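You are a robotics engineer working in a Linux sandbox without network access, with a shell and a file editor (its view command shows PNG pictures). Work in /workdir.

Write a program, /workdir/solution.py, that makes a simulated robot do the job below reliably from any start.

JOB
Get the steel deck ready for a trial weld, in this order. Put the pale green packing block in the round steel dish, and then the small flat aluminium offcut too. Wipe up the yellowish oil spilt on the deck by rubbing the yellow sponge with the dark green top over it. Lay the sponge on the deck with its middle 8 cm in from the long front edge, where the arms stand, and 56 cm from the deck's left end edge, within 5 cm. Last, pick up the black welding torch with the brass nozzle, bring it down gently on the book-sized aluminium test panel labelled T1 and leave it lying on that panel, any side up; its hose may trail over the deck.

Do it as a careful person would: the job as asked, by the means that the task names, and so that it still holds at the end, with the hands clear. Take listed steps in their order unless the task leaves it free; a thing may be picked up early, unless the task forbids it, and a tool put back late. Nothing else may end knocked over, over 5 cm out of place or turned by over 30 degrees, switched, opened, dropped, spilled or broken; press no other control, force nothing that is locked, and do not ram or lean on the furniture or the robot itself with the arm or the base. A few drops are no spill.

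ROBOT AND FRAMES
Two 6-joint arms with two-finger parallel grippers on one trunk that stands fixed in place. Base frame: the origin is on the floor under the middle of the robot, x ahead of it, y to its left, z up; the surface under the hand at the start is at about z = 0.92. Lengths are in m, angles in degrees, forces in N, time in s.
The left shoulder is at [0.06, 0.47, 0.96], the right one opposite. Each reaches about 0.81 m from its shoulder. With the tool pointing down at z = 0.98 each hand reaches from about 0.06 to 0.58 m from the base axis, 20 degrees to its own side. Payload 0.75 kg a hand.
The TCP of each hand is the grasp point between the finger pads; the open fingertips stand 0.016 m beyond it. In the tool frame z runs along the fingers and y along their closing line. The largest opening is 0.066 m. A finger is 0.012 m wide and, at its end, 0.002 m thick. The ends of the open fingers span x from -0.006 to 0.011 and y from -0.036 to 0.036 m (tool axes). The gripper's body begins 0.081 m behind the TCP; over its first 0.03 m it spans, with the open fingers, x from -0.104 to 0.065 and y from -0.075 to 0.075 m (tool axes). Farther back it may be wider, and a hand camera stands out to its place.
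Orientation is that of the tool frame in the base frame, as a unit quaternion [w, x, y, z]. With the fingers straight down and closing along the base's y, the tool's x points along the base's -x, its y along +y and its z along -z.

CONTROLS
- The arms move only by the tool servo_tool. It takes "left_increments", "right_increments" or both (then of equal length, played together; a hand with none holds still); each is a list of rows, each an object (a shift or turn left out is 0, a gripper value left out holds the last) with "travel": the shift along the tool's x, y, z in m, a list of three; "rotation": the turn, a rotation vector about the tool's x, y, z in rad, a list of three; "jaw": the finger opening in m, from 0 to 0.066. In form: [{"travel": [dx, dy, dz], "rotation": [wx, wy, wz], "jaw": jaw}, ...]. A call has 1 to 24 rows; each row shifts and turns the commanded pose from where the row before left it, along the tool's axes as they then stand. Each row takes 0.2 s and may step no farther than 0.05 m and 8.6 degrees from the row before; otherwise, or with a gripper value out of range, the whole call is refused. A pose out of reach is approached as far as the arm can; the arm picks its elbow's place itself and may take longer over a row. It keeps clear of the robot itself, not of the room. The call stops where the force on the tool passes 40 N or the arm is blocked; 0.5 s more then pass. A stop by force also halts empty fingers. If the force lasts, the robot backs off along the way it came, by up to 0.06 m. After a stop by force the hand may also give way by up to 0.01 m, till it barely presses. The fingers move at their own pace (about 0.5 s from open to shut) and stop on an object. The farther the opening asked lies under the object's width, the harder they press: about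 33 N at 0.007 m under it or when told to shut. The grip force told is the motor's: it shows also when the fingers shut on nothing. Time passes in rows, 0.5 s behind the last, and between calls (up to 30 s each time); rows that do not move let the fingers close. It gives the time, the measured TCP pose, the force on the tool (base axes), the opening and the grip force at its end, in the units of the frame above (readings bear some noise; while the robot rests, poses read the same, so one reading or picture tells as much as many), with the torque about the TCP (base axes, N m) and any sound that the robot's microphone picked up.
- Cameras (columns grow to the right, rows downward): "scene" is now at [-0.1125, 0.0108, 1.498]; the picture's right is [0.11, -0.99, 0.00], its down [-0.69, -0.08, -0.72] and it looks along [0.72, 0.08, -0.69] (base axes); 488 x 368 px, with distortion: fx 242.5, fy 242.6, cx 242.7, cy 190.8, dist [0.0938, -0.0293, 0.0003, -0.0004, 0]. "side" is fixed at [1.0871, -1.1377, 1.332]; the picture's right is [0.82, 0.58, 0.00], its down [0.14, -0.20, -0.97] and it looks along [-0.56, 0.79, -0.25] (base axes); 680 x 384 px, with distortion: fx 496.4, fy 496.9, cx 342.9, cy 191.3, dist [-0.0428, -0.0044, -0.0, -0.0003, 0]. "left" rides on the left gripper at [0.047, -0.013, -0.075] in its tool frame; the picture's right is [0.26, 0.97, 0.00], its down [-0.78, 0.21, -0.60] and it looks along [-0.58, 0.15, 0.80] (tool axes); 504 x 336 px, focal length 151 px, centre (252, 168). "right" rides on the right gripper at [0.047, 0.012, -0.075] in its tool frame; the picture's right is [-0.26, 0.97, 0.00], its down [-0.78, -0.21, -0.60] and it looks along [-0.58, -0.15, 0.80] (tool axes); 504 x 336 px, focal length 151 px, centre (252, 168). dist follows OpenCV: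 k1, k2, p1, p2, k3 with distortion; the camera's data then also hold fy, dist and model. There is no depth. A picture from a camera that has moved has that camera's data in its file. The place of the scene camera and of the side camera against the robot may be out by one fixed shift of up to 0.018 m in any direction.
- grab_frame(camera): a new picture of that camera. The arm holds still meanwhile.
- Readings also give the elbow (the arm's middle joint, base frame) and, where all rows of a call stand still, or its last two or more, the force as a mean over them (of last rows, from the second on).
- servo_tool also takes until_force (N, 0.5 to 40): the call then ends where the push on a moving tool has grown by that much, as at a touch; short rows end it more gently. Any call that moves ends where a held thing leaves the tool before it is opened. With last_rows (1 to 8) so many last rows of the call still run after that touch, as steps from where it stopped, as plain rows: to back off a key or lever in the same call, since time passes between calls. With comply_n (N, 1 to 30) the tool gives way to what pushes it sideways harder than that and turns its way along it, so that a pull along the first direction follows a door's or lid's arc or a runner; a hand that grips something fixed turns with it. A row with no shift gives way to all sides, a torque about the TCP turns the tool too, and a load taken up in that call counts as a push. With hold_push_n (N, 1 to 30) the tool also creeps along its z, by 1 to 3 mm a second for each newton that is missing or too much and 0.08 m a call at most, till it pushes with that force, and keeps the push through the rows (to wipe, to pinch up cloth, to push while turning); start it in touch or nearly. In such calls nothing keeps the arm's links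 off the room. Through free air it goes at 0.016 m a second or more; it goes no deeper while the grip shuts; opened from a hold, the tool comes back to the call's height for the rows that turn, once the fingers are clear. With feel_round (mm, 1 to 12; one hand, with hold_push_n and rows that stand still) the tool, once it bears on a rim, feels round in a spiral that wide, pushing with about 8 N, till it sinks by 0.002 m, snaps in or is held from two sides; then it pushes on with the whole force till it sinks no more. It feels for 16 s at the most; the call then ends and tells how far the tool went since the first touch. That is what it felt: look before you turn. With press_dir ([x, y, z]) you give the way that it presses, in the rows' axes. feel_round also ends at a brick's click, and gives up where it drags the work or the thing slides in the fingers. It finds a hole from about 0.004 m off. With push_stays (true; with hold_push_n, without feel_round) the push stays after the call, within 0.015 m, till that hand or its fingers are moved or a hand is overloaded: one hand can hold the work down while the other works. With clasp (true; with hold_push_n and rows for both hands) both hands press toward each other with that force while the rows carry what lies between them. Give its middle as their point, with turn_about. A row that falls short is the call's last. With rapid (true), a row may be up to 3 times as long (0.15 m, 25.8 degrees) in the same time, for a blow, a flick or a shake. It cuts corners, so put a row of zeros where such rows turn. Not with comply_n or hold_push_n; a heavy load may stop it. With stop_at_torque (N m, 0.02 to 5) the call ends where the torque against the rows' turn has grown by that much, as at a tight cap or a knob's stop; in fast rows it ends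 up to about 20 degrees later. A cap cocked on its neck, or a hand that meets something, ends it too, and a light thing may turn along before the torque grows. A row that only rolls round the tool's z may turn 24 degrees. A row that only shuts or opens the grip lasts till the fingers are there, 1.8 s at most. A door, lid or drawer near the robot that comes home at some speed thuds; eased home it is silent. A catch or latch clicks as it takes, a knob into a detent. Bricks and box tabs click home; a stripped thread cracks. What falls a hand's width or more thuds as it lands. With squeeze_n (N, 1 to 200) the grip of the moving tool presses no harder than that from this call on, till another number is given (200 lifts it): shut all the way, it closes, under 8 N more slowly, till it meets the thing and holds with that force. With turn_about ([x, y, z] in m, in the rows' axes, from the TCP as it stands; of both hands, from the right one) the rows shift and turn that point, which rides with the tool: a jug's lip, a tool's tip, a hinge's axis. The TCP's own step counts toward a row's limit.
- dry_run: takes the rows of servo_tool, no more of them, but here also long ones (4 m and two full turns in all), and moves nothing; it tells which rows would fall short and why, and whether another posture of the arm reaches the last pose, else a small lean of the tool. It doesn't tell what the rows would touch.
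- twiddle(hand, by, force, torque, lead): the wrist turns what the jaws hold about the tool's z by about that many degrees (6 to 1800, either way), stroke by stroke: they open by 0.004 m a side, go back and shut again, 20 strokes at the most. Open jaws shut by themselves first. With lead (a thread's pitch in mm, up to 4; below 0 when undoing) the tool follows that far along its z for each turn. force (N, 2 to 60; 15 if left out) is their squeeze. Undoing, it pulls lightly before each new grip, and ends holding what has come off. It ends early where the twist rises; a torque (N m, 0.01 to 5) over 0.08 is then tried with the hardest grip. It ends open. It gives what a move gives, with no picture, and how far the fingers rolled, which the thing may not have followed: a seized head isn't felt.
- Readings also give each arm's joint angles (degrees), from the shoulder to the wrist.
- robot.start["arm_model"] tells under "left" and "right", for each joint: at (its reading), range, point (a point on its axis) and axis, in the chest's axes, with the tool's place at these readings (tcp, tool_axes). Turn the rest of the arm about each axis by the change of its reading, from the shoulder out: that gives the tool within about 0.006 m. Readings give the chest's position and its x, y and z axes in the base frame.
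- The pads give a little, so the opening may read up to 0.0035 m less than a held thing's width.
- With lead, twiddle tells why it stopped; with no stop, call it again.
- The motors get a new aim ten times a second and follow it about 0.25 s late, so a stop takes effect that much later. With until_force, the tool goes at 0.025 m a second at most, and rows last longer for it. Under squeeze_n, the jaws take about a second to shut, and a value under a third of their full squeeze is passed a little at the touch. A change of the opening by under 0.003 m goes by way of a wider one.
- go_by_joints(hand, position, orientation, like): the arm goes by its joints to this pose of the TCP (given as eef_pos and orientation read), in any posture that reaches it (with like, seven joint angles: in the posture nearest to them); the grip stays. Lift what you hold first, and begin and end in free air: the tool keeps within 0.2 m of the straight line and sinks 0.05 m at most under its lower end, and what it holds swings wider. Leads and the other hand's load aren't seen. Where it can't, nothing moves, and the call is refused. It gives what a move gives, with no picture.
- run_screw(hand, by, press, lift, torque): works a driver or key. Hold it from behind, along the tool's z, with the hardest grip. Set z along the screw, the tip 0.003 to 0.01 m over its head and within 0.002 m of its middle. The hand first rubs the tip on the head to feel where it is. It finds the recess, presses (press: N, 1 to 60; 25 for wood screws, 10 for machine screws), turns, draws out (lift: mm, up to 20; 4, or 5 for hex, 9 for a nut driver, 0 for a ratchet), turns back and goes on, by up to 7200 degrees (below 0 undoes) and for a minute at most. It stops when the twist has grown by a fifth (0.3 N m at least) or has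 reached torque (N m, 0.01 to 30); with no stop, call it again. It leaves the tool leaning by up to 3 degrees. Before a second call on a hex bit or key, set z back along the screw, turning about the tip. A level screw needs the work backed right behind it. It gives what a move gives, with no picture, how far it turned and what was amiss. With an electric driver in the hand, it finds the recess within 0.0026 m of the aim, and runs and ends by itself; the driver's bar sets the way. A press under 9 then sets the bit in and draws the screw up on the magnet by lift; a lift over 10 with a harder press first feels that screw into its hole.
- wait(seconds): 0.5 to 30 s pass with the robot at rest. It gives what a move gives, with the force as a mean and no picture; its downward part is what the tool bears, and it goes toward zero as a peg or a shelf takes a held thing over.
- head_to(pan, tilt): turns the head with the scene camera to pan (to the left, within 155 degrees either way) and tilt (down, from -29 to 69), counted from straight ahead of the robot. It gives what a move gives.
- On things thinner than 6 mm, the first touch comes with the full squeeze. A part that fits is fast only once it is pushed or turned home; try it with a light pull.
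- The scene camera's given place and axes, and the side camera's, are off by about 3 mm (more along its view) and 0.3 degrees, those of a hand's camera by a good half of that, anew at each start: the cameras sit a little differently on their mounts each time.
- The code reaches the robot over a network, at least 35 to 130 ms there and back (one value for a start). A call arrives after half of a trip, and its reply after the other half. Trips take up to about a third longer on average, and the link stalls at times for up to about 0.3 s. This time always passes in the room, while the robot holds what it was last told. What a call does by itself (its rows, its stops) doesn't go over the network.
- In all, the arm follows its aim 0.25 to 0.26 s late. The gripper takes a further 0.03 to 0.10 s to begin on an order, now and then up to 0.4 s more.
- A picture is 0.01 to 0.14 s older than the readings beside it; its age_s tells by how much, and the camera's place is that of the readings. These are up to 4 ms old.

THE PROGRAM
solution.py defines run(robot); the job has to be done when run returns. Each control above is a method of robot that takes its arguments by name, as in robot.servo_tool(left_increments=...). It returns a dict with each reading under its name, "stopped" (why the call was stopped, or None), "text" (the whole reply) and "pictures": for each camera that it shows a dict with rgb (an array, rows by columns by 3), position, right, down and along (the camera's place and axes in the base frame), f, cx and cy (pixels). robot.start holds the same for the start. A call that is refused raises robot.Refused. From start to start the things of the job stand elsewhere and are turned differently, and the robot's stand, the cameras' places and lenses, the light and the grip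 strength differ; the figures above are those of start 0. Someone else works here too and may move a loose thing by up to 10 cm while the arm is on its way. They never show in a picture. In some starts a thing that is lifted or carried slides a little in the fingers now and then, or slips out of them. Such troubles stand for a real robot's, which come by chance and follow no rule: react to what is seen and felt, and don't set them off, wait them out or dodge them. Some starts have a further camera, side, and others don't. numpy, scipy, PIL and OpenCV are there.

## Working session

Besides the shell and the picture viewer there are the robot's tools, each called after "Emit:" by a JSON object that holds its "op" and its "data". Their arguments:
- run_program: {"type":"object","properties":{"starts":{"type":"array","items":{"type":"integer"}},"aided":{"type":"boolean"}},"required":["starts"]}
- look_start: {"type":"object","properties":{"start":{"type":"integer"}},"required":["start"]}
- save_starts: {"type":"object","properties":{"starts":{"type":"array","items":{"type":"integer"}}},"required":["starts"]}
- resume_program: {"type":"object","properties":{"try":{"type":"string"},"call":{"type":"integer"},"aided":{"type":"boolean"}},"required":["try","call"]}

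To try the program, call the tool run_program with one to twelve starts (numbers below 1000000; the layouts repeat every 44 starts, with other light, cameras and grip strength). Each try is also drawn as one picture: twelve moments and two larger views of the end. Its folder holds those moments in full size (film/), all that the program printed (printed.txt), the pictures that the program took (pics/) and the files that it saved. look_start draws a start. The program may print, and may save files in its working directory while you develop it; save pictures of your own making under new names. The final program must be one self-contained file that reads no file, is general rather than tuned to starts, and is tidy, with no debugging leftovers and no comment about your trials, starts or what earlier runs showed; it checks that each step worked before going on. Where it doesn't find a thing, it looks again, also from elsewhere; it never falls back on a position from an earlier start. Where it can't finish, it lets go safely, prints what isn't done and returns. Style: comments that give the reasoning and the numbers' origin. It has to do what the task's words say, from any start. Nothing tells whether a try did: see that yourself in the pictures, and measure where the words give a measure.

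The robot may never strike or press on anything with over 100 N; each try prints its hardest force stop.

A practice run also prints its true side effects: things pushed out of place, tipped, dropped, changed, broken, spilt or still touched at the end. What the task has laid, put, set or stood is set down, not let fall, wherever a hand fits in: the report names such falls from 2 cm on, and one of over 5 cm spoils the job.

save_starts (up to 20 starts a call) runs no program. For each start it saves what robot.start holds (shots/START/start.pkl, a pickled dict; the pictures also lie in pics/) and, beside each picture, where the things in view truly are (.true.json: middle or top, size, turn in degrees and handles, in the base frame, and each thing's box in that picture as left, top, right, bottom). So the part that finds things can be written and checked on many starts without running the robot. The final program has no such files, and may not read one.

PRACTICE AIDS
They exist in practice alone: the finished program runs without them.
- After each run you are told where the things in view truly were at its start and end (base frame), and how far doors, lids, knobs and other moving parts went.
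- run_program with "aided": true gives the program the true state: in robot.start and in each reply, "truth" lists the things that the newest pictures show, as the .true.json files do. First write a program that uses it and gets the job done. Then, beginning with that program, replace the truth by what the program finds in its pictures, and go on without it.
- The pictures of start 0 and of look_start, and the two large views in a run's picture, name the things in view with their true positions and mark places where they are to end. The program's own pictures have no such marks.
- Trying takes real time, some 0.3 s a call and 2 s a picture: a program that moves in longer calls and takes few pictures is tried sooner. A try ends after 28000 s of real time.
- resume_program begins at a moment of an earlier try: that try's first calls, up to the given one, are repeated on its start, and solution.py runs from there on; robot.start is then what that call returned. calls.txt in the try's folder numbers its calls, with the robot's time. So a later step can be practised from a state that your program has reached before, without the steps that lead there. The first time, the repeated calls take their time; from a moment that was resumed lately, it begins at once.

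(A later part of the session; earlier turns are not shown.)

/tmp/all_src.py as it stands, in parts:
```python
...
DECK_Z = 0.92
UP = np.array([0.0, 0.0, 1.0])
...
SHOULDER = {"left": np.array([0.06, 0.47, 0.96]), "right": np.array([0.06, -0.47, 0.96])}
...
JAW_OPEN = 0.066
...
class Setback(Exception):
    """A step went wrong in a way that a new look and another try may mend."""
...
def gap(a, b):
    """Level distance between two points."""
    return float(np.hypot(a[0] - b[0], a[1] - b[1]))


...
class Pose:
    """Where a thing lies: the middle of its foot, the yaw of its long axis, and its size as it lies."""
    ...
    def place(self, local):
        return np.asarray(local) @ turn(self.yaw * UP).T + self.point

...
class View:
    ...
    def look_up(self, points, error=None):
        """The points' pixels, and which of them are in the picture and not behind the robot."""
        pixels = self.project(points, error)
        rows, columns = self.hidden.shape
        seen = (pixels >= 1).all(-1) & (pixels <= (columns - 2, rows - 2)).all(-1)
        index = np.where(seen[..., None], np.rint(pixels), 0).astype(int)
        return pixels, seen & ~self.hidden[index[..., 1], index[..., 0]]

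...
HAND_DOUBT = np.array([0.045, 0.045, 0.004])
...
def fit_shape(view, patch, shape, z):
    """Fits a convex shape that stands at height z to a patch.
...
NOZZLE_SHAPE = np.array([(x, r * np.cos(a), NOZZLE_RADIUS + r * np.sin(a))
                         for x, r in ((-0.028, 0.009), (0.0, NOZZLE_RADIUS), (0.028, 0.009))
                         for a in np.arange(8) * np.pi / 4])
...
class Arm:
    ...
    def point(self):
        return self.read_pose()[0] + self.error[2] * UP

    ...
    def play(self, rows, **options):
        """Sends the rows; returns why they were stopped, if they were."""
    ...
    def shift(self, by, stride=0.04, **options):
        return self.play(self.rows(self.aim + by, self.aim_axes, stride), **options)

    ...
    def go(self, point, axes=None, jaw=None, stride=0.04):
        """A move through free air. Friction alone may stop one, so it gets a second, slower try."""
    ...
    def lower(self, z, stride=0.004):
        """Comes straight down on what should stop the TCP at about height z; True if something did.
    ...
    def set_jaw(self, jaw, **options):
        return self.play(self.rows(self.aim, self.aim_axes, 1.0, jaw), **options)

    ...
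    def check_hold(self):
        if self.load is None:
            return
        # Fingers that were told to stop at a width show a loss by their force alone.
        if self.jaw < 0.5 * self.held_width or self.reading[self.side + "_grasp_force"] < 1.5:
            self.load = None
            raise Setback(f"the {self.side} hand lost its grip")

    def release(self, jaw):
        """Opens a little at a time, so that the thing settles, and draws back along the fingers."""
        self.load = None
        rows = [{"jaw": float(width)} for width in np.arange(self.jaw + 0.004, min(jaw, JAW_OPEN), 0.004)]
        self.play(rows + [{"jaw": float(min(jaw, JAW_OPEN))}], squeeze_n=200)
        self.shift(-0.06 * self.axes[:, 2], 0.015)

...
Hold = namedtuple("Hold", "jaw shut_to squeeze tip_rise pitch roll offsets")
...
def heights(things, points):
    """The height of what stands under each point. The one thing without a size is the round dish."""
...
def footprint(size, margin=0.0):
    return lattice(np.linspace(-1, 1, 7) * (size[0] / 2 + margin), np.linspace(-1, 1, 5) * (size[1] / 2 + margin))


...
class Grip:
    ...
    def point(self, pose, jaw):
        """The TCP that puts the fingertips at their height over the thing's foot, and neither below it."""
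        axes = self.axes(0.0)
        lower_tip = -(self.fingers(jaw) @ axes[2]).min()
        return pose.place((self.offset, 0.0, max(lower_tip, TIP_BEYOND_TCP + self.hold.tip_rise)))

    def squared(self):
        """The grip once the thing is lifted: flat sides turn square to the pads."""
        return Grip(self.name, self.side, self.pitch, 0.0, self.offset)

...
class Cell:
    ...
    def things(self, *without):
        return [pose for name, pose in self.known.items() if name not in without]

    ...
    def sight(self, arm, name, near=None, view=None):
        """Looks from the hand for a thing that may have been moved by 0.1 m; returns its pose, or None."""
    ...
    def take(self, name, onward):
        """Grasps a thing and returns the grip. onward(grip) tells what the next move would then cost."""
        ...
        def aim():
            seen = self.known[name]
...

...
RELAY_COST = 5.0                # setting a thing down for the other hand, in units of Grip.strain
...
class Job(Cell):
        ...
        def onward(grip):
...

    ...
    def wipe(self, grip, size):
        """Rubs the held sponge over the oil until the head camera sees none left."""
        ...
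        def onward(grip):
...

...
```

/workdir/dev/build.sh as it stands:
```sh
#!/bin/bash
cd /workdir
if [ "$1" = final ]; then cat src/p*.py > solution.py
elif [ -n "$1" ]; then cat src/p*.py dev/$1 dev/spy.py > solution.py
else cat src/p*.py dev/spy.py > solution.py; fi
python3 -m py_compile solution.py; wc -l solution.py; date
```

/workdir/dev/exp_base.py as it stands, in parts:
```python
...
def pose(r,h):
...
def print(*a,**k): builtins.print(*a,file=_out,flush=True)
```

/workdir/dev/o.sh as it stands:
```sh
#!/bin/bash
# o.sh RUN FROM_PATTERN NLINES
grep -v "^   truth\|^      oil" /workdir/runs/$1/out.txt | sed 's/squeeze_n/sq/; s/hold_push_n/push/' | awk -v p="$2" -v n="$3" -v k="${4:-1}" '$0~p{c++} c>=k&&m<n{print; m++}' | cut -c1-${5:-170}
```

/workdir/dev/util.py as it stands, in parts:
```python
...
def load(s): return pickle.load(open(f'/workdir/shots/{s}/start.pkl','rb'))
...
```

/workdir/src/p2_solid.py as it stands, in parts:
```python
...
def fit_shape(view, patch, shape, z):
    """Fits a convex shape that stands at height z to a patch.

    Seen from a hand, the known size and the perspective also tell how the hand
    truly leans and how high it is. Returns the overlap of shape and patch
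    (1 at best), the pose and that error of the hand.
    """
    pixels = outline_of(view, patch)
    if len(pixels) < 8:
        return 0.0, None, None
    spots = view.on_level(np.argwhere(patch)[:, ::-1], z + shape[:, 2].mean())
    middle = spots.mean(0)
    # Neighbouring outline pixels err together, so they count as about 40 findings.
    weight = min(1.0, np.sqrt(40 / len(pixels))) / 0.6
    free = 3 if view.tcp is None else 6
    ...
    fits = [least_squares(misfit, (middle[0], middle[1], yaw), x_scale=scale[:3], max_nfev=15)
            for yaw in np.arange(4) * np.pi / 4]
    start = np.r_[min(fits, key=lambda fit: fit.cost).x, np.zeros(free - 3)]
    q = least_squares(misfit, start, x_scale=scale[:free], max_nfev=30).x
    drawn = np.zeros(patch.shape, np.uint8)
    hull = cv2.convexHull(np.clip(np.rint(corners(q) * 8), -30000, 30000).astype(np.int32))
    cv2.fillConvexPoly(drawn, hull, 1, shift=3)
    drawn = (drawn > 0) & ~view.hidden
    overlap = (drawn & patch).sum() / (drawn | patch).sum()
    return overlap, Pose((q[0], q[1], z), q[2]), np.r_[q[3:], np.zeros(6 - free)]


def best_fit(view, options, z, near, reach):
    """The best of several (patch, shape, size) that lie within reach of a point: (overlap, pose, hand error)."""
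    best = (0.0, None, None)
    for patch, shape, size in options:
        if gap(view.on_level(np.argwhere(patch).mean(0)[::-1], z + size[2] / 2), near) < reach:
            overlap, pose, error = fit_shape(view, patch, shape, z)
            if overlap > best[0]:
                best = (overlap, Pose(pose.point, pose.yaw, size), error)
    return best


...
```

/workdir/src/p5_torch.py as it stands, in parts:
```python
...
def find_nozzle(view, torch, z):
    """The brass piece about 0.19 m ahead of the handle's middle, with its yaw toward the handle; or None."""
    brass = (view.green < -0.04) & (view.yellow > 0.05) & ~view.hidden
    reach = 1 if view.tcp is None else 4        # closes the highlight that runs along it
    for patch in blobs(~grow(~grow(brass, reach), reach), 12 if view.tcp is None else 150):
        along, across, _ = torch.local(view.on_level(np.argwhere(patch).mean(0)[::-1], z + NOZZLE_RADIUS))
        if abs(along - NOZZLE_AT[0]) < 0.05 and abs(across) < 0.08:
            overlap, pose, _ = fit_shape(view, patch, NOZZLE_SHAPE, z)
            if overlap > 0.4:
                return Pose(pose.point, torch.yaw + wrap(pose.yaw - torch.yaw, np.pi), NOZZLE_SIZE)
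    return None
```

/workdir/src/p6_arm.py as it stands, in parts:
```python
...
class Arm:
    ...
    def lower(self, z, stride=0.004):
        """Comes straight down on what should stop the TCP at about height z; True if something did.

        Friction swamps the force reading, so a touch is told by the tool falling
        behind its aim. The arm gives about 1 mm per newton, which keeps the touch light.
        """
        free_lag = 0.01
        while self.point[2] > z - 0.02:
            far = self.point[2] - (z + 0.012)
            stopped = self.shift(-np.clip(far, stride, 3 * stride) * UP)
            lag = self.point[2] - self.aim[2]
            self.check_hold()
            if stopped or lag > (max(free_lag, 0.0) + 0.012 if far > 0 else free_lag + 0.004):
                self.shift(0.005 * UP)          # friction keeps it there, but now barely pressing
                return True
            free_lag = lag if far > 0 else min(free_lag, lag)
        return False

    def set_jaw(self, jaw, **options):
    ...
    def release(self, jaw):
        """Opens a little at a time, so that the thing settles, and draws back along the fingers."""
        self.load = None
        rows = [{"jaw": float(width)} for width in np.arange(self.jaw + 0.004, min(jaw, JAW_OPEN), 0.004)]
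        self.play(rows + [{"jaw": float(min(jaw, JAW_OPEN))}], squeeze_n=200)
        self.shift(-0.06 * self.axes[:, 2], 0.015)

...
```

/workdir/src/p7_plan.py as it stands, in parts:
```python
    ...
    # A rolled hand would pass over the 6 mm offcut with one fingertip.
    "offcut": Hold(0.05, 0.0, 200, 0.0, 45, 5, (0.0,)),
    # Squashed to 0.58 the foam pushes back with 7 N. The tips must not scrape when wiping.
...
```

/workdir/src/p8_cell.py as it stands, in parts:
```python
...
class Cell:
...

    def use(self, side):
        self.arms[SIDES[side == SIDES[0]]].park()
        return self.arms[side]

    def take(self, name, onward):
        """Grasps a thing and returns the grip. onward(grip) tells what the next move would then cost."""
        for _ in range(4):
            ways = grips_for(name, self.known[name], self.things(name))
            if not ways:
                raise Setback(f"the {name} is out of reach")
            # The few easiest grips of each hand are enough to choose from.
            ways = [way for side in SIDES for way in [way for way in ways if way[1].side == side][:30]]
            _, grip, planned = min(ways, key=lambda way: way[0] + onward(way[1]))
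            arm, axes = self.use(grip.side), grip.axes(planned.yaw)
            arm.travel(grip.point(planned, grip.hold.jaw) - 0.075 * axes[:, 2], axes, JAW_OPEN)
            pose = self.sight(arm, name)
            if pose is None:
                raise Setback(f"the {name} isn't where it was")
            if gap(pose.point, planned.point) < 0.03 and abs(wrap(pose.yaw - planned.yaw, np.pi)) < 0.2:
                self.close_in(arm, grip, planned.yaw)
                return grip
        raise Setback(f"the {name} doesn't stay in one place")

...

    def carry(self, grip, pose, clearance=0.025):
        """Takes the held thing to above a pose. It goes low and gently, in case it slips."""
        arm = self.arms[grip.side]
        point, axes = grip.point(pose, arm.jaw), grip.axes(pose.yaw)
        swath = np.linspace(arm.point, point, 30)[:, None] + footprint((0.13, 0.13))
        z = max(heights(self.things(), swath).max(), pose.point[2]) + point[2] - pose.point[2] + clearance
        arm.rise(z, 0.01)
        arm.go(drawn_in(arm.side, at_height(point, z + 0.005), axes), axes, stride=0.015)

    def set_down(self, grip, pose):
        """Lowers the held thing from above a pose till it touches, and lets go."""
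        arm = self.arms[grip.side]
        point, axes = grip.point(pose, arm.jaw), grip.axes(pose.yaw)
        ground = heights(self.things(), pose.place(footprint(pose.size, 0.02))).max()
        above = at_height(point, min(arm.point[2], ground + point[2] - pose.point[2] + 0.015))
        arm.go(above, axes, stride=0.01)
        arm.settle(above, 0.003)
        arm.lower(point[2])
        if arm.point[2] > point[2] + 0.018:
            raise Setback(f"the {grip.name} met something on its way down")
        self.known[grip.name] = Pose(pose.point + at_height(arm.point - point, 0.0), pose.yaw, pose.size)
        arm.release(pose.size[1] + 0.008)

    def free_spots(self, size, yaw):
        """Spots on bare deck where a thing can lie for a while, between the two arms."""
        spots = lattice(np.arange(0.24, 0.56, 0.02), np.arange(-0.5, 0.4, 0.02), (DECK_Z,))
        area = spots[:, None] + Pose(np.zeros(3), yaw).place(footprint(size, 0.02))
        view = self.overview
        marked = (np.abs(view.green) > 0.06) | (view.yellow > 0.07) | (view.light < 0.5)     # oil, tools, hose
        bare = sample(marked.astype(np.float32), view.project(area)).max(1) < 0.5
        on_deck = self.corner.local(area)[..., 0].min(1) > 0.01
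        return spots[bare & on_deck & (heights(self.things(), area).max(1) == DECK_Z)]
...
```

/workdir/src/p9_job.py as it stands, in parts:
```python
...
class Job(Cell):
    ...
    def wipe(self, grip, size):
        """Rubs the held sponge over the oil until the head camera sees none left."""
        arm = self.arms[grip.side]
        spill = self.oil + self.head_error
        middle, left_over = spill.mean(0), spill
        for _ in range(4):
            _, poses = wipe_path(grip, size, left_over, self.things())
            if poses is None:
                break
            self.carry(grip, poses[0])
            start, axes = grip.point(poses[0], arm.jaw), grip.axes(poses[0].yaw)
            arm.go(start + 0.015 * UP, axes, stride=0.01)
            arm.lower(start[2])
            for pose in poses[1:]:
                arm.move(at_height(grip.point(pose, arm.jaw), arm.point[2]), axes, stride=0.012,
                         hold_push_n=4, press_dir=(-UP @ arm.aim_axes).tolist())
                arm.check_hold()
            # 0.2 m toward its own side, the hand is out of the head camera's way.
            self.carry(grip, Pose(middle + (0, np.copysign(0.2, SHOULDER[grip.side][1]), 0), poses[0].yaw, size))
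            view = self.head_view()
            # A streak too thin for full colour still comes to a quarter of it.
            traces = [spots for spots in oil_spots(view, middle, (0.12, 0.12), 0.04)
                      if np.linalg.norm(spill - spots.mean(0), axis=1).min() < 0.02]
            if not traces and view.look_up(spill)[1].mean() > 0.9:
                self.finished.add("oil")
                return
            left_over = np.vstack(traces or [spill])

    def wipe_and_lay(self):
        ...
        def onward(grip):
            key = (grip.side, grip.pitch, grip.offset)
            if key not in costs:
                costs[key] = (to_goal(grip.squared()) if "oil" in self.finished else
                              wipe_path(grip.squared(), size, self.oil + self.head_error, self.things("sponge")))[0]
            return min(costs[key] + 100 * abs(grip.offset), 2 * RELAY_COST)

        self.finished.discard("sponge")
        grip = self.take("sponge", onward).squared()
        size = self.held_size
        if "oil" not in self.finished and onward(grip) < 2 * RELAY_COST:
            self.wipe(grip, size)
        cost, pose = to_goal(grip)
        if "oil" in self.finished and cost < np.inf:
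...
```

View /workdir/v/m1.png

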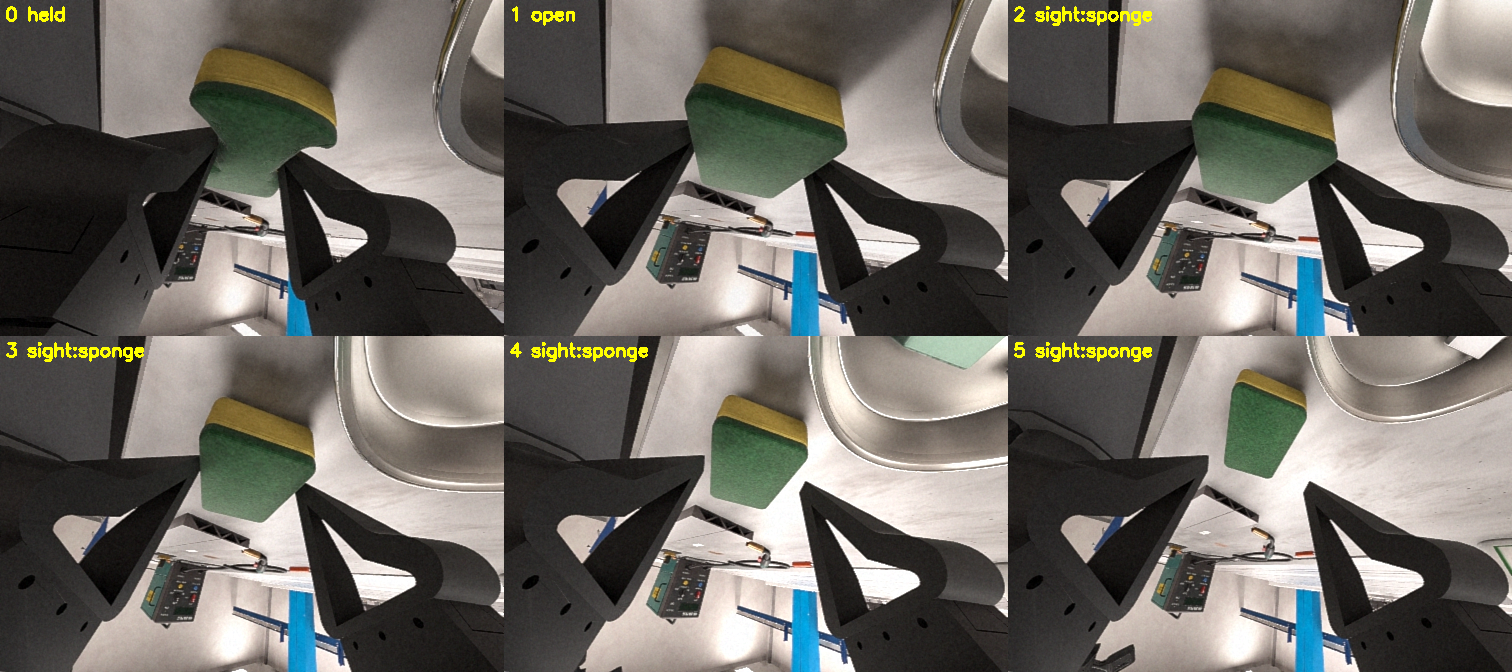

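```bash
cd /workdir && cat > dev/ed.py <<'E'
def sub(f,a,b):
    f='/workdir/src/'+next(x for x in __import__('os').listdir('/workdir/src') if x.startswith(f))
    s=open(f).read(); assert s.count(a)==1,(f,a,s.count(a)); open(f,'w').write(s.replace(a,b))
E
cd dev && python3 - <<'E'
from ed import sub
sub('p2','''    truly leans and how high it is. Returns the overlap of shape and patch
    (1 at best), the pose and that error of the hand.
''','''    truly leans and how high it is. Returns a score (the overlap of shape and
    patch, less a toll on an unlikely error), the pose and that error of the hand.
''')
sub('p2','''    overlap = (drawn & patch).sum() / (drawn | patch).sum()
    return overlap, Pose((q[0], q[1], z), q[2]), np.r_[q[3:], np.zeros(6 - free)]
''','''    overlap = (drawn & patch).sum() / (drawn | patch).sum()
    error = np.r_[q[3:], np.zeros(6 - free)]
    return overlap - 0.01 * ((error / HAND_DOUBT) ** 2).sum(), Pose((q[0], q[1], z), q[2]), error
''')
sub('p2','''a point: (overlap, pose, hand error)."""''','''a point: (score, pose, hand error)."""''')
sub('p2','''            overlap, pose, error = fit_shape(view, patch, shape, z)
            if overlap > best[0]:
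                best = (overlap, Pose''','''            score, pose, error = fit_shape(view, patch, shape, z)
            if score > best[0]:
                best = (score, Pose''')
sub('p5','''            overlap, pose, _ = fit_shape(view, patch, NOZZLE_SHAPE, z)
            if overlap > 0.4:''','''            score, pose, _ = fit_shape(view, patch, NOZZLE_SHAPE, z)
            if score > 0.35:''')
sub('p6','''        free_lag = 0.01
        while self.point[2] > z - 0.02:
            far = self.point[2] - (z + 0.012)
            stopped = self.shift(-np.clip(far, stride, 3 * stride) * UP)
            lag = self.point[2] - self.aim[2]
            self.check_hold()
            if stopped or lag > (max(free_lag, 0.0) + 0.012 if far > 0 else free_lag + 0.004):
                self.shift(0.005 * UP)          # friction keeps it there, but now barely pressing
                return True
            free_lag = lag if far > 0 else min(free_lag, lag)
        return False
''','''        free_lag = 0.011                        # the most that friction causes, till a free step tells better
        while self.point[2] > z - 0.02:
            before = self.point[2]
            step = np.clip(before - (z + 0.012), stride, 3 * stride)
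            stopped = self.shift(-step * UP)
            lag = self.point[2] - self.aim[2]
            self.check_hold()
            if stopped or lag > free_lag + (0.005 if step == stride else 0.009):
                self.shift(0.005 * UP)          # friction keeps it there, but now barely pressing
                return True
            if before - self.point[2] > 0.75 * step:
                free_lag = lag
        return False
''')
sub('p6','''        rows = [{"jaw": float(width)} for width in np.arange(self.jaw + 0.004, min(jaw, JAW_OPEN), 0.004)]
        self.play(rows + [{"jaw": float(min(jaw, JAW_OPEN))}], squeeze_n=200)
''','''        # A last step of under 3 mm would not be made, and the sponge needs all of the opening.
        widths = np.arange(min(jaw, JAW_OPEN), min(self.jaw + 0.003, jaw - 0.004, JAW_OPEN - 0.004), -0.005)
        self.play([{"jaw": float(width)} for width in widths[::-1]], squeeze_n=200)
''')
sub('p7','"offcut": Hold(0.05,','"offcut": Hold(0.056,')
sub('p8','''            pose = self.sight(arm, name)
            if pose is None:
                raise Setback(f"the {name} isn't where it was")
            if gap(pose.point, planned''','''            pose = self.sight_again(arm, name)
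            if gap(pose.point, planned''')
sub('p8','''            pose = self.sight(arm, name)
            if pose is None or gap(pose.point, before.point) > 0.02:
                raise Setback(f"lost sight of the {name}")
''','''            if gap(self.sight_again(arm, name).point, before.point) > 0.02:
                raise Setback(f"the {name} has moved")
''')
sub('p8','''    def use(self, side):''','''    def sight_again(self, arm, name):
        # Seen end on, the offcut may vanish in the glare. The last look then stands, and the grip tells the rest.
        if self.sight(arm, name) is None and name != "offcut":
            raise Setback(f"the {name} isn't where it was")
        return self.known[name]

    def use(self, side):''')
sub('p8','''        arm.release(pose.size[1] + 0.008)
''','''        arm.release(pose.size[1] + 0.008)
        # The sponge is light and barely narrower than the opening, so it may cling.
        for _ in range(3 if grip.name == "sponge" else 0):
            if self.sight(arm, "sponge"):
                return
            arm.go(point + 0.01 * UP, stride=0.01)
            arm.lower(point[2])
            arm.set_jaw(pose.size[1] - 0.005)
            arm.release(JAW_OPEN)
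''')
sub('p9','hold_push_n=4','hold_push_n=3')
sub('p9','''            return min(costs[key] + 100 * abs(grip.offset), 2 * RELAY_COST)

        self.finished.discard("sponge")
        grip = self.take("sponge", onward).squared()
        size = self.held_size
        if "oil" not in self.finished and onward(grip) < 2 * RELAY_COST:
            self.wipe(grip, size)
''','''            # Taken near its end, or askew by its upper edge, it would work loose in the rubbing.
            return min(costs[key] + 100 * abs(grip.offset) + 60 * abs(grip.roll), 2 * RELAY_COST)

        self.finished.discard("sponge")
        grip = self.take("sponge", onward)
        fit_to_wipe, grip, size = onward(grip) < 2 * RELAY_COST, grip.squared(), self.held_size
        if "oil" not in self.finished and fit_to_wipe:
            self.wipe(grip, size)
''')
sub('p9','''            # 0.2 m toward its own side, the hand is out of the head camera's way.
            self.carry(grip, Pose(middle + (0, np.copysign(0.2, SHOULDER[grip.side][1]), 0), poses[0].yaw, size))
''','''            # 0.18 m toward its own side, the hand is out of the head camera's way. It avoids having to go high.
            aside = [middle + (ahead, np.copysign(0.18, SHOULDER[grip.side][1]), 0) for ahead in (0, 0.03, 0.06, 0.09)]
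            places = [(Pose(spot, poses[0].yaw, size), 100 * (self.ceiling(middle, spot) - DECK_Z)) for spot in aside]
            self.carry(grip, min(places, key=lambda place: place[1])[0])
''')
sub('p9','''            if not traces and view.look_up(spill)[1].mean() > 0.9:
                self.finished.add("oil")
''','''            if not traces and view.look_up(spill)[1].mean() > 0.9:
                self.finished.add("oil")
                self.carry(grip, poses[0])
''')
sub('p8','''    def carry(self, grip, pose, clearance=0.025):''','''    def ceiling(self, start, end):
        """The height of the tallest thing that a load would pass over on this straight way."""
        return heights(self.things(), np.linspace(start, end, 30)[:, None] + footprint((0.12, 0.12))).max()

    def carry(self, grip, pose, clearance=0.025):''')
sub('p8','''        swath = np.linspace(arm.point, point, 30)[:, None] + footprint((0.13, 0.13))
        z = max(heights(self.things(), swath).max(), pose.point[2])''','''        z = max(self.ceiling(arm.point, point), pose.point[2])''')
E
cd ..; dev/build.sh
```

```text
1551 solution.py
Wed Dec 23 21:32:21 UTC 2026
```

Emit:
{"op": "run_program", "data": {"starts": [4,19], "aided": true}}

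```text
start 4: the program ran to its end; ended at 406 s after 305 calls; force stops 0; side effects: sponge is still touched; sponge was laid on the spill, not wiped over it; picture: runs/013_start4/film.png
truly, at the start (base frame, m): packing block middle [0.354, -0.273, 0.95], turned -103.0 degrees; steel parts dish middle [0.307, 0.084, 0.941], turned 159.0 degrees; aluminium offcut middle [0.329, -0.38, 0.945], turned -103.0 degrees; sponge middle [0.475, 0.109, 0.936]; steel deck top [0.57, -0.3, 0.92], turned -90.0 degrees; welding torch middle [0.641, -0.442, 0.938], turned -90.0 degrees; aluminium test panel middle [0.36, -0.336, 0.931], turned -103.0 degrees; pliers middle [0.342, 0.299, 0.928], turned -90.0 degrees; gas nozzle middle [0.541, -0.351, 0.93], turned -90.0 degrees; torch trigger middle [0.663, -0.452, 0.939], slid to -0.0 (shut 0.0, open 0.005)
truly, at the end (base frame, m): packing block middle [0.324, 0.074, 0.942], turned -119.0 degrees; steel parts dish middle [0.306, 0.083, 0.941], turned 160.0 degrees; aluminium offcut middle [0.29, 0.108, 0.937], turned -117.0 degrees; sponge middle [0.414, 0.709, 1.014]; steel deck top [0.57, -0.3, 0.92], turned -90.0 degrees; welding torch middle [0.641, -0.442, 0.938], turned -90.0 degrees; aluminium test panel middle [0.373, -0.334, 0.931], turned -101.0 degrees; orange air valve lever middle [0.665, 0.797, 1.111], turned to 0.0 degrees (shut 0.0, open 90.0); gas nozzle middle [0.541, -0.351, 0.93], turned -90.0 degrees; pliers middle [0.342, 0.299, 0.928], turned -90.0 degrees; front short clamp arm middle [0.824, 0.747, 1.123], turned to 0.0 degrees (shut 0.0, open -26.0); torch trigger middle [0.663, -0.452, 0.939], slid to -0.0 (shut 0.0, open 0.005)
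truly, parts that move: torch trigger slides from 0 (shut) to 5 (open) mm: -0 at the start, -0 to -0 on the way, -0 at the end; spray bottle trigger turns from 0 (shut) to 20 (open) degrees: -0 at the start, -0 to -0 on the way, -0 at the end; front short clamp arm turns from 0 (shut) to -26 (open) degrees: 0 at the start, 0 to 0 on the way, 0 at the end; orange air valve lever turns from 0 (shut) to 90 (open) degrees: 0 at the start, 0 to 0 on the way, 0 at the end
Trying again: the block has moved
Trying again: the offcut is out of reach
Trying again: no free place to set the sponge down
Trying again: no free place to set the sponge down
Trying again: can't see the sponge
Trying again: can't see the sponge
Trying again: can't see the sponge
Trying again: no free place to set the sponge down
Trying again: the sponge isn't where it was
Trying again: the sponge isn't where it was
Trying again: the sponge isn't where it was
Trying again: the sponge isn't where it was
Not done: wipe up the oil and lay the sponge down
Not done: lay the torch on the panel

start 19: the program ran to its end; ended at 543 s after 427 calls; force stops 0; side effects: sponge was dropped, not set down; sponge was let fall 5 cm into its place; picture: runs/013_start19/film.png
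truly, at the start (base frame, m): packing block middle [0.404, -0.365, 0.95], turned 87.0 degrees; steel parts dish middle [0.294, 0.141, 0.941], turned -105.0 degrees; aluminium offcut middle [0.41, -0.255, 0.945], turned 87.0 degrees; sponge middle [0.461, 0.152, 0.936]; steel deck top [0.57, -0.2, 0.92], turned -90.0 degrees; welding torch middle [0.641, -0.342, 0.938], turned -90.0 degrees; aluminium test panel middle [0.387, -0.304, 0.931], turned 87.0 degrees; gas nozzle middle [0.54, -0.252, 0.93], turned -90.0 degrees; torch trigger middle [0.662, -0.353, 0.939], slid to -0.0 (shut 0.0, open 0.005); pliers middle [0.342, 0.399, 0.928], turned -90.0 degrees
truly, at the end (base frame, m): packing block middle [0.272, 0.125, 0.942], turned 121.0 degrees; steel parts dish middle [0.293, 0.142, 0.941], turned -105.0 degrees; aluminium offcut middle [0.308, 0.151, 0.937], turned 122.0 degrees; sponge middle [0.29, 0.017, 0.954]; steel deck top [0.57, -0.2, 0.92], turned -90.0 degrees; welding torch middle [0.364, -0.362, 0.952], turned -106.0 degrees; aluminium test panel middle [0.379, -0.311, 0.931], turned 87.0 degrees; torch trigger middle [0.381, -0.379, 0.955], slid to -0.0 (shut 0.0, open 0.005); pliers middle [0.342, 0.399, 0.928], turned -90.0 degrees; gas nozzle middle [0.294, -0.246, 0.95], turned -107.0 degrees; torch hose middle [0.611, -0.654, 0.938]
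truly, parts that move: torch trigger slides from 0 (shut) to 5 (open) mm: -0 at the start, -0 to -0 on the way, -0 at the end; spray bottle trigger turns from 0 (shut) to 20 (open) degrees: -0 at the start, -0 to -0 on the way, -0 at the end
All done.
```

```bash
cd /workdir && tail -qn1 runs/013_*/out.txt runs/011_*/out.txt; ls -l --time-style=full-iso runs/013_start4 runs/013_start19 runs/011_start4 runs/011_start42 runs/011_start19 | grep "out.txt\|film.png\|calls\|runs" | cut -c30-; grep -v "^  #\|^      \|^   " runs/013_start4/out.txt | cut -c1-150 | grep -v "> sight\|> survey" | head -90
```

```text
calls 427 pics 39 cpu 89.9116
calls 305 pics 57 cpu 124.0573
calls 405 pics 77 cpu 131.8544
calls 158 pics 36 cpu 178.2743
calls 419 pics 53 cpu 107.7949

9001 1970-01-01 00:00:00.000000000 +0000 calls.txt
5449 1970-01-01 00:00:00.000000000 +0000 film.png
9182 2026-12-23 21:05:03.401356831 +0000 out.txt

3446 1970-01-01 00:00:00.000000000 +0000 calls.txt
8603 1970-01-01 00:00:00.000000000 +0000 film.png
9810 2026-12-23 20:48:39.061315313 +0000 out.txt

9432 1970-01-01 00:00:00.000000000 +0000 calls.txt
2400 1970-01-01 00:00:00.000000000 +0000 film.png
2012 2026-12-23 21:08:23.233365259 +0000 out.txt

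9616 1970-01-01 00:00:00.000000000 +0000 calls.txt
6707 1970-01-01 00:00:00.000000000 +0000 film.png
8410 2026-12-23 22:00:28.537497079 +0000 out.txt

6759 1970-01-01 00:00:00.000000000 +0000 calls.txt
4633 1970-01-01 00:00:00.000000000 +0000 film.png
9755 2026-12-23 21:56:49.957487860 +0000 out.txt
> put_in_dish block
> take block .
< sight P(0.355,-0.267,0.942,78 w40)
> close_in right G(block right p30 r0 o0) 1.327
< sight P(0.400,-0.327,0.942,83 w40)
<! close_in the block has moved
<! take the block has moved
<! put_in_dish the block has moved
> let_go
> put_in_dish block
> take block .
< sight P(0.397,-0.322,0.942,84 w40)
> close_in right G(block right p30 r0 o0) 1.463
< sight P(0.397,-0.325,0.942,83 w40)
< take G(block right p30 r0 o0)
> carry G(block right p30 r0 o0) P(0.306,0.053,0.934,60 w40)
< sight P(0.312,0.070,0.920,0)
> set_down G(block right p30 r0 o0) P(0.326,0.062,0.934,60 w40)
< sight P(0.326,0.060,0.934,59 w40)
< put_in_dish True
> put_in_dish offcut
> search_offcut
< sight P(0.322,-0.383,0.942,75 w24)
> take offcut .
> close_in right G(offcut right p30 r0 o0) 1.309
< take G(offcut right p30 r0 o0)
> carry G(offcut right p30 r0 o0) P(0.270,0.066,0.934,58 w24)
< sight P(0.306,0.070,0.920,0)
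< sight P(0.328,0.058,0.934,60 w40)
> set_down G(offcut right p30 r0 o0) P(0.289,0.080,0.934,60 w24)
< sight P(0.331,0.132,0.934,60 w24)
< put_in_dish False
> put_in_dish offcut
> take offcut .
<! take the offcut is out of reach
<! put_in_dish the offcut is out of reach
> let_go
> put_in_dish offcut
< put_in_dish True
> wipe_and_lay
> take sponge .
< sight P(0.474,0.115,0.920,19 w60)
> close_in left G(sponge left p30 r0 o0) 0.253
< sight P(0.474,0.115,0.920,19 w60)
< sight P(0.475,0.115,0.920,19 w60)
< sight P(0.475,0.115,0.920,19 w60)
< take G(sponge left p30 r0 o0)
> stage G(sponge left p30 r0 o0) (0.09,0.06,0.032) [ 0.445 -0.108  0.92 ]
<! stage no free place to set the sponge down
<! wipe_and_lay no free place to set the sponge down
> let_go
> wipe_and_lay
> take sponge .
< sight P(0.444,0.125,0.920,24 w60)
> close_in left G(sponge left p15 r0 o0) 0.359
< sight P(0.444,0.124,0.920,24 w60)
< sight P(0.444,0.124,0.920,24 w60)
< sight P(0.443,0.123,0.920,24 w60)
< take G(sponge left p15 r0 o0)
> stage G(sponge left p15 r0 o0) (0.09,0.06,0.032) [ 0.445 -0.108  0.92 ]
<! stage no free place to set the sponge down
<! wipe_and_lay no free place to set the sponge down
> let_go
> wipe_and_lay
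<! survey can't see the sponge
<! wipe_and_lay can't see the sponge
> let_go
> wipe_and_lay
<! survey can't see the sponge
<! wipe_and_lay can't see the sponge
> let_go
> wipe_and_lay
<! survey can't see the sponge
<! wipe_and_lay can't see the sponge
> let_go
> wipe_and_lay
> take sponge .
< sight P(0.418,0.141,0.920,24 w60)
> close_in left G(sponge left p0 r0 o0) 0.272
< sight P(0.418,0.139,0.920,24 w60)
< sight P(0.417,0.139,0.920,24 w60)
< sight P(0.417,0.139,0.920,24 w60)
< take G(sponge left p0 r0 o0)
> stage G(sponge left p0 r0 o0) (0.09,0.06,0.032) [ 0.445 -0.108  0.92 ]
<! stage no free place to set the sponge down
<! wipe_and_lay no free place to set the sponge down
> let_go
> wipe_and_lay
> take sponge .
<! take the sponge isn't where it was
```

View /workdir/runs/013_start19/film.png

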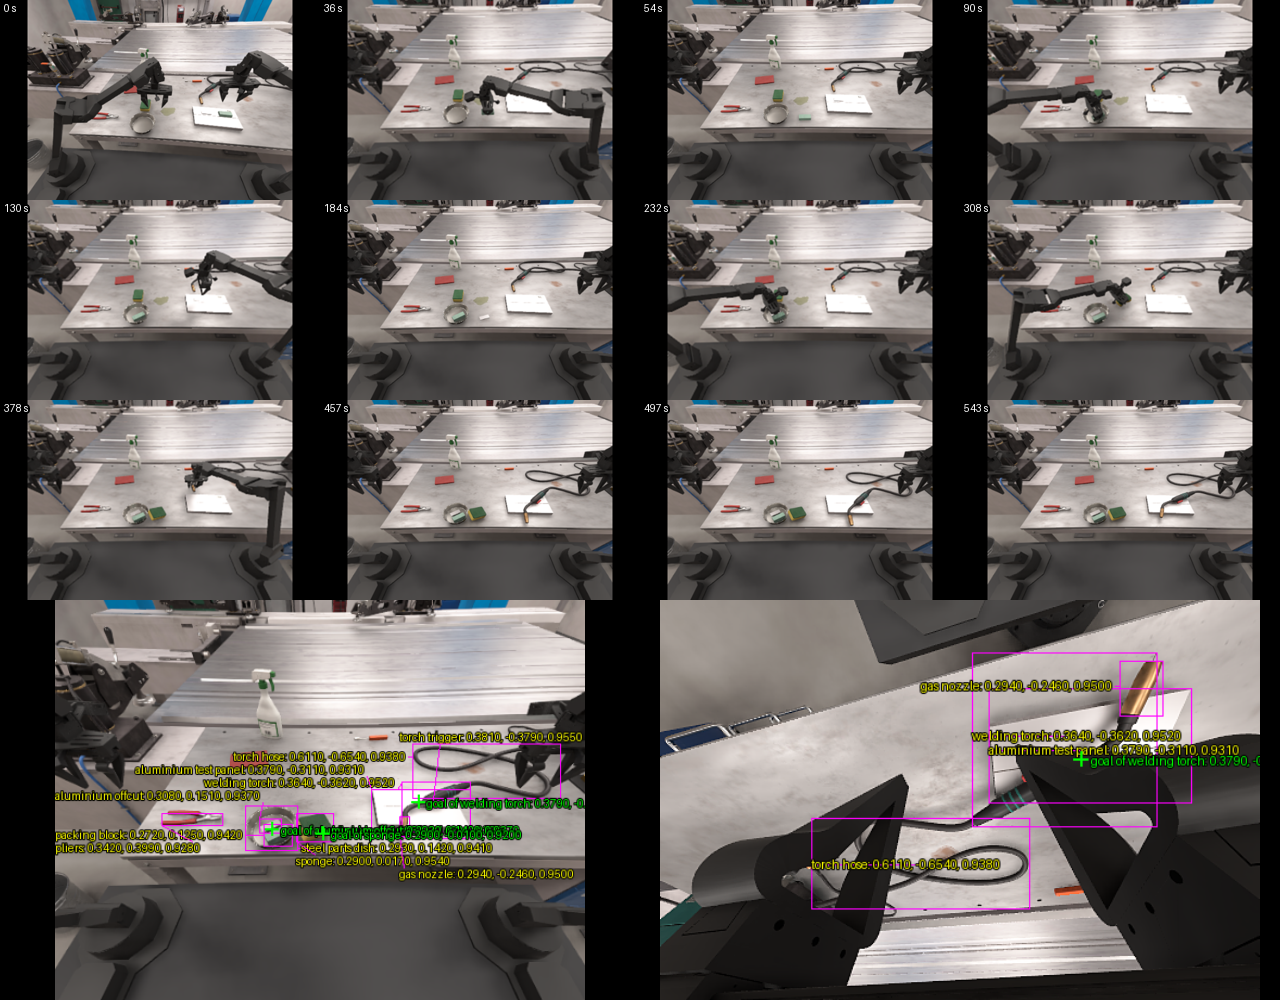

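```bash
cd /workdir && dev/o.sh 013_start19 "> set_down G.sponge" 32;  grep -v "^  #\|^      \|^   t" runs/013_start19/out.txt | cut -c1-250 | awk '/> lay_torch/{c=1} c' | sed 's/dishP.*torchP/torchP/; s/blockP.*//'; python3 - <<'E'
import pickle
for i,e in enumerate(pickle.load(open('/workdir/runs/013_start19/log.pkl','rb'))): print(i,e['tag'],e['cam'],end='; ')
E
```

```text
> set_down G(sponge left p30 r0 o0) P(0.300,-0.006,0.920,-60 w60)
  #229 328.2 l3  [0.2987, -0.011, 0.9408] d[-1, -5, -9] t[0.7, 0.8] F[6, -14, 11] e90 w=0.0364 g=9.3 
  #230 329.0 l1  [0.2979, -0.0093, 0.9417] d[-3, -8, -16] t[0.9, 0.9] F[7, -17, 5] e90 w=0.0364 g=9.2 
  #231 329.8 l1  [0.2979, -0.0059, 0.9434] d[-5, -7, -22] t[1.4, 1.3] F[6, -16, 1] e90 w=0.0363 g=8.8 
  #232 330.5 l1  [0.298, -0.0027, 0.9439] d[-7, -4, -27] t[2.1, 1.7] F[-2, 0, -6] e90 w=0.0362 g=8.6 
  #233 331.3 l1  [0.2995, -0.0038, 0.9498] d[-7, -2, -26] t[2.2, 1.8] F[-5, 9, -7] e88 w=0.0362 g=8.3 
  #234 332.1 l1  [0.3009, -0.005, 0.9514] d[-5, -3, -21] t[1.7, 1.5] F[0, -4, 1] e88 w=0.036 g=7.7 
  #235 332.9 l1  [0.3018, -0.0062, 0.9523] d[-5, -4, -16] t[1.3, 1.2] F[2, -6, 4] e88 w=0.036 g=7.9 
  #236 333.7 l1  [0.3022, -0.0071, 0.9517] d[-4, -5, -12] t[0.9, 1.1] F[4, -7, 6] e89 w=0.036 g=7.5 
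  #237 334.5 l1  [0.3024, -0.0071, 0.9497] d[-4, -5, -10] t[0.7, 0.9] F[1, -5, 7] e89 w=0.0362 g=8.1 
  #238 335.3 l1  [0.3024, -0.0072, 0.9479] d[-4, -5, -8] t[0.5, 0.8] F[3, -4, 8] e90 w=0.0362 g=8.3 
  #239 336.1 l1  [0.3027, -0.0076, 0.9462] d[-4, -6, -6] t[0.3, 0.6] F[2, -4, 9] e90 w=0.0362 g=8.6 
  #240 336.9 l1  [0.3031, -0.0081, 0.9446] d[-3, -6, -4] t[0.1, 0.6] F[1, -2, 10] e90 w=0.0363 g=8.5 
  #241 337.6 l1  [0.3033, -0.0083, 0.9428] d[-3, -6, -1] t[-0.2, 0.3] F[3, -5, 12] e91 w=0.0364 g=8.8 
  #242 338.4 l1  [0.3033, -0.0088, 0.9413] d[-3, -7, 1] t[-0.4, 0.2] F[2, -4, 13] e91 w=0.0364 g=9.8 
  #243 339.2 l1  [0.3039, -0.0093, 0.9404] d[-2, -7, 4] t[-0.8, -0.0] F[1, -4, 15] e91 w=0.0364 g=9.2 
  #244 340.0 l1  [0.304, -0.0097, 0.9397] d[-2, -8, 8] t[-1.1, -0.1] F[4, -6, 22] e91 w=0.0366 g=9.7 
  #245 340.8 l1  [0.3042, -0.01, 0.9397] d[-2, -8, 12] t[-1.4, -0.3] F[2, -2, 25] e92 w=0.0366 g=9.6 
  #246 341.6 l1  [0.3044, -0.0102, 0.9397] d[-2, -8, 16] t[-1.6, -0.5] F[1, -1, 28] e92 w=0.0366 g=9.4 
  #247 342.4 l1  [0.3046, -0.0103, 0.9396] d[-2, -8, 19] t[-2.0, -0.7] F[0, 2, 32] e92 w=0.0366 g=9.2 
  #248 343.1 l1  [0.3045, -0.0102, 0.9396] d[-2, -8, 14] t[-2.0, -0.7] F[-4, 7, 23] e92 w=0.0366 g=9.3 
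  #249 345.6 l6 {'sq': 200} [0.304, -0.0113, 0.9411] d[-2, -9, 16] t[-2.4, -0.5] F[-1, 2, 0] e92 w=0.0453 g=5.4 
  #250 347.6 l4  [0.2862, 0.0224, 0.9488] d[-5, -4, -27] t[-1.9, -0.3] F[8, -17, -2] e101 w=0.0418 g=6.6 
> sight left sponge
  #251 PIC 24 left sight:sponge
      find_sponge 0.81 P(0.292,0.011,0.920,122 w60) [4.5 6.5] 6.9
      find_sponge 0.19 P(0.280,0.019,0.942,-66 w32) [ 3.2 -6.4] -5.8
< sight P(0.292,0.011,0.920,122 w60)
< wipe_and_lay False
> wipe_and_lay
> survey corner oil sponge
  #252 349.4 l4  [0.2827, 0.029, 1.02] d[-8, 3, -35] t[-0.9, 0.3] F[0, 0, -10] e93 w=0.0418 g=6.7 
> lay_torch
> survey panel torch nozzle
   known panelP(0.387,-0.309,0.920,87 w150) torchP(0.704,-0.363,0.920,-45 w36) nozzleP(0.547,-0.254,0.920,-2 w22) 
> draw_torch_near
> take nozzle .
> sight right nozzle
< sight P(0.540,-0.248,0.920,-2 w22)
> close_in right G(nozzle right p15 r0 o12) 6.252
> sight right nozzle
< sight P(0.542,-0.249,0.920,-2 w22)
< take G(nozzle right p15 r0 o12)
< lay_torch False
> lay_torch
> survey panel torch nozzle
   known panelP(0.381,-0.306,0.920,-90 w150) torchP(0.621,-0.362,0.920,-42 w36) 
> take torch .
> sight right torch
< sight P(0.622,-0.354,0.920,-45 w36)
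> close_in right G(torch right p15 r20 o21) 5.55
> sight right torch
< sight P(0.622,-0.355,0.920,-45 w36)
< take G(torch right p15 r20 o21)
> carry G(torch right p15 r5 o21) P(0.434,-0.535,0.942,-85 w36) 0.035
> carry G(torch right p15 r5 o21) P(0.421,-0.386,0.942,-85 w36) 0.035
> set_down G(torch right p15 r5 o21) P(0.421,-0.386,0.942,-85 w36)
< lay_torch False
> lay_torch
> survey panel torch nozzle
   known panelP(0.381,-0.306,0.920,87 w150) torchP(0.422,-0.383,0.942,-48 w36) nozzleP(0.276,-0.274,0.920,-8 w22) corne
> take torch .
> sight right torch
< sight P(0.420,-0.375,0.942,-54 w36)
> close_in right G(torch right p0 r0 o21) 5.445
> sight right torch
< sight P(0.418,-0.374,0.942,-54 w36)
< take G(torch right p0 r0 o21)
> carry G(torch right p0 r0 o21) P(0.420,-0.538,0.942,-89 w36) 0.035
> carry G(torch right p0 r0 o21) P(0.417,-0.388,0.942,-89 w36) 0.035
> set_down G(torch right p0 r0 o21) P(0.417,-0.388,0.942,-89 w36)
< lay_torch False
> lay_torch
> survey panel torch nozzle
   known panelP(0.384,-0.309,0.920,-90 w150) torchP(0.408,-0.398,0.942,-48 w36) nozzleP(0.260,-0.294,0.920,-4 w22) corn
> take torch .
> sight right torch
< sight P(0.408,-0.390,0.942,-51 w36)
> close_in right G(torch right p0 r0 o21) 5.445
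> sight right torch
< sight P(0.407,-0.390,0.942,-51 w36)
< take G(torch right p0 r0 o21)
> carry G(torch right p0 r0 o21) P(0.429,-0.539,0.942,-86 w36) 0.035
> carry G(torch right p0 r0 o21) P(0.419,-0.389,0.942,-86 w36) 0.035
> set_down G(torch right p0 r0 o21) P(0.419,-0.389,0.942,-86 w36)
< lay_torch False
> lay_torch
> survey panel torch nozzle
   known panelP(0.378,-0.309,0.920,87 w150) torchP(0.415,-0.394,0.942,-63 w36) nozzleP(0.312,-0.255,0.920,-20 w22) corn
< lay_torch True
> let_go
calls 427 pics 39 cpu 89.9116
0 survey:corner scene; 1 sight:block right; 2 sight:block right; 3 survey:corner scene; 4 sight:block left; 5 sight:block left; 6 put_in:block left; 7 sight:block left; 8 survey:corner scene; 9 sight:offcut right; 10 sight:offcut right; 11 sight:offcut right; 12 sight:offcut right; 13 survey:corner scene; 14 sight:offcut left; 15 sight:offcut left; 16 put_in:offcut left; 17 sight:offcut left; 18 survey:corner scene; 19 sight:sponge left; 20 sight:sponge left; 21 sight:sponge left; 22 sight:sponge left; 23 wipe:sponge scene; 24 sight:sponge left; 25 survey:corner scene; 26 survey:panel scene; 27 sight:nozzle right; 28 sight:nozzle right; 29 survey:panel scene; 30 sight:torch right; 31 sight:torch right; 32 survey:panel scene; 33 sight:torch right; 34 sight:torch right; 35 survey:panel scene; 36 sight:torch right; 37 sight:torch right; 38 survey:panel scene; 
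```

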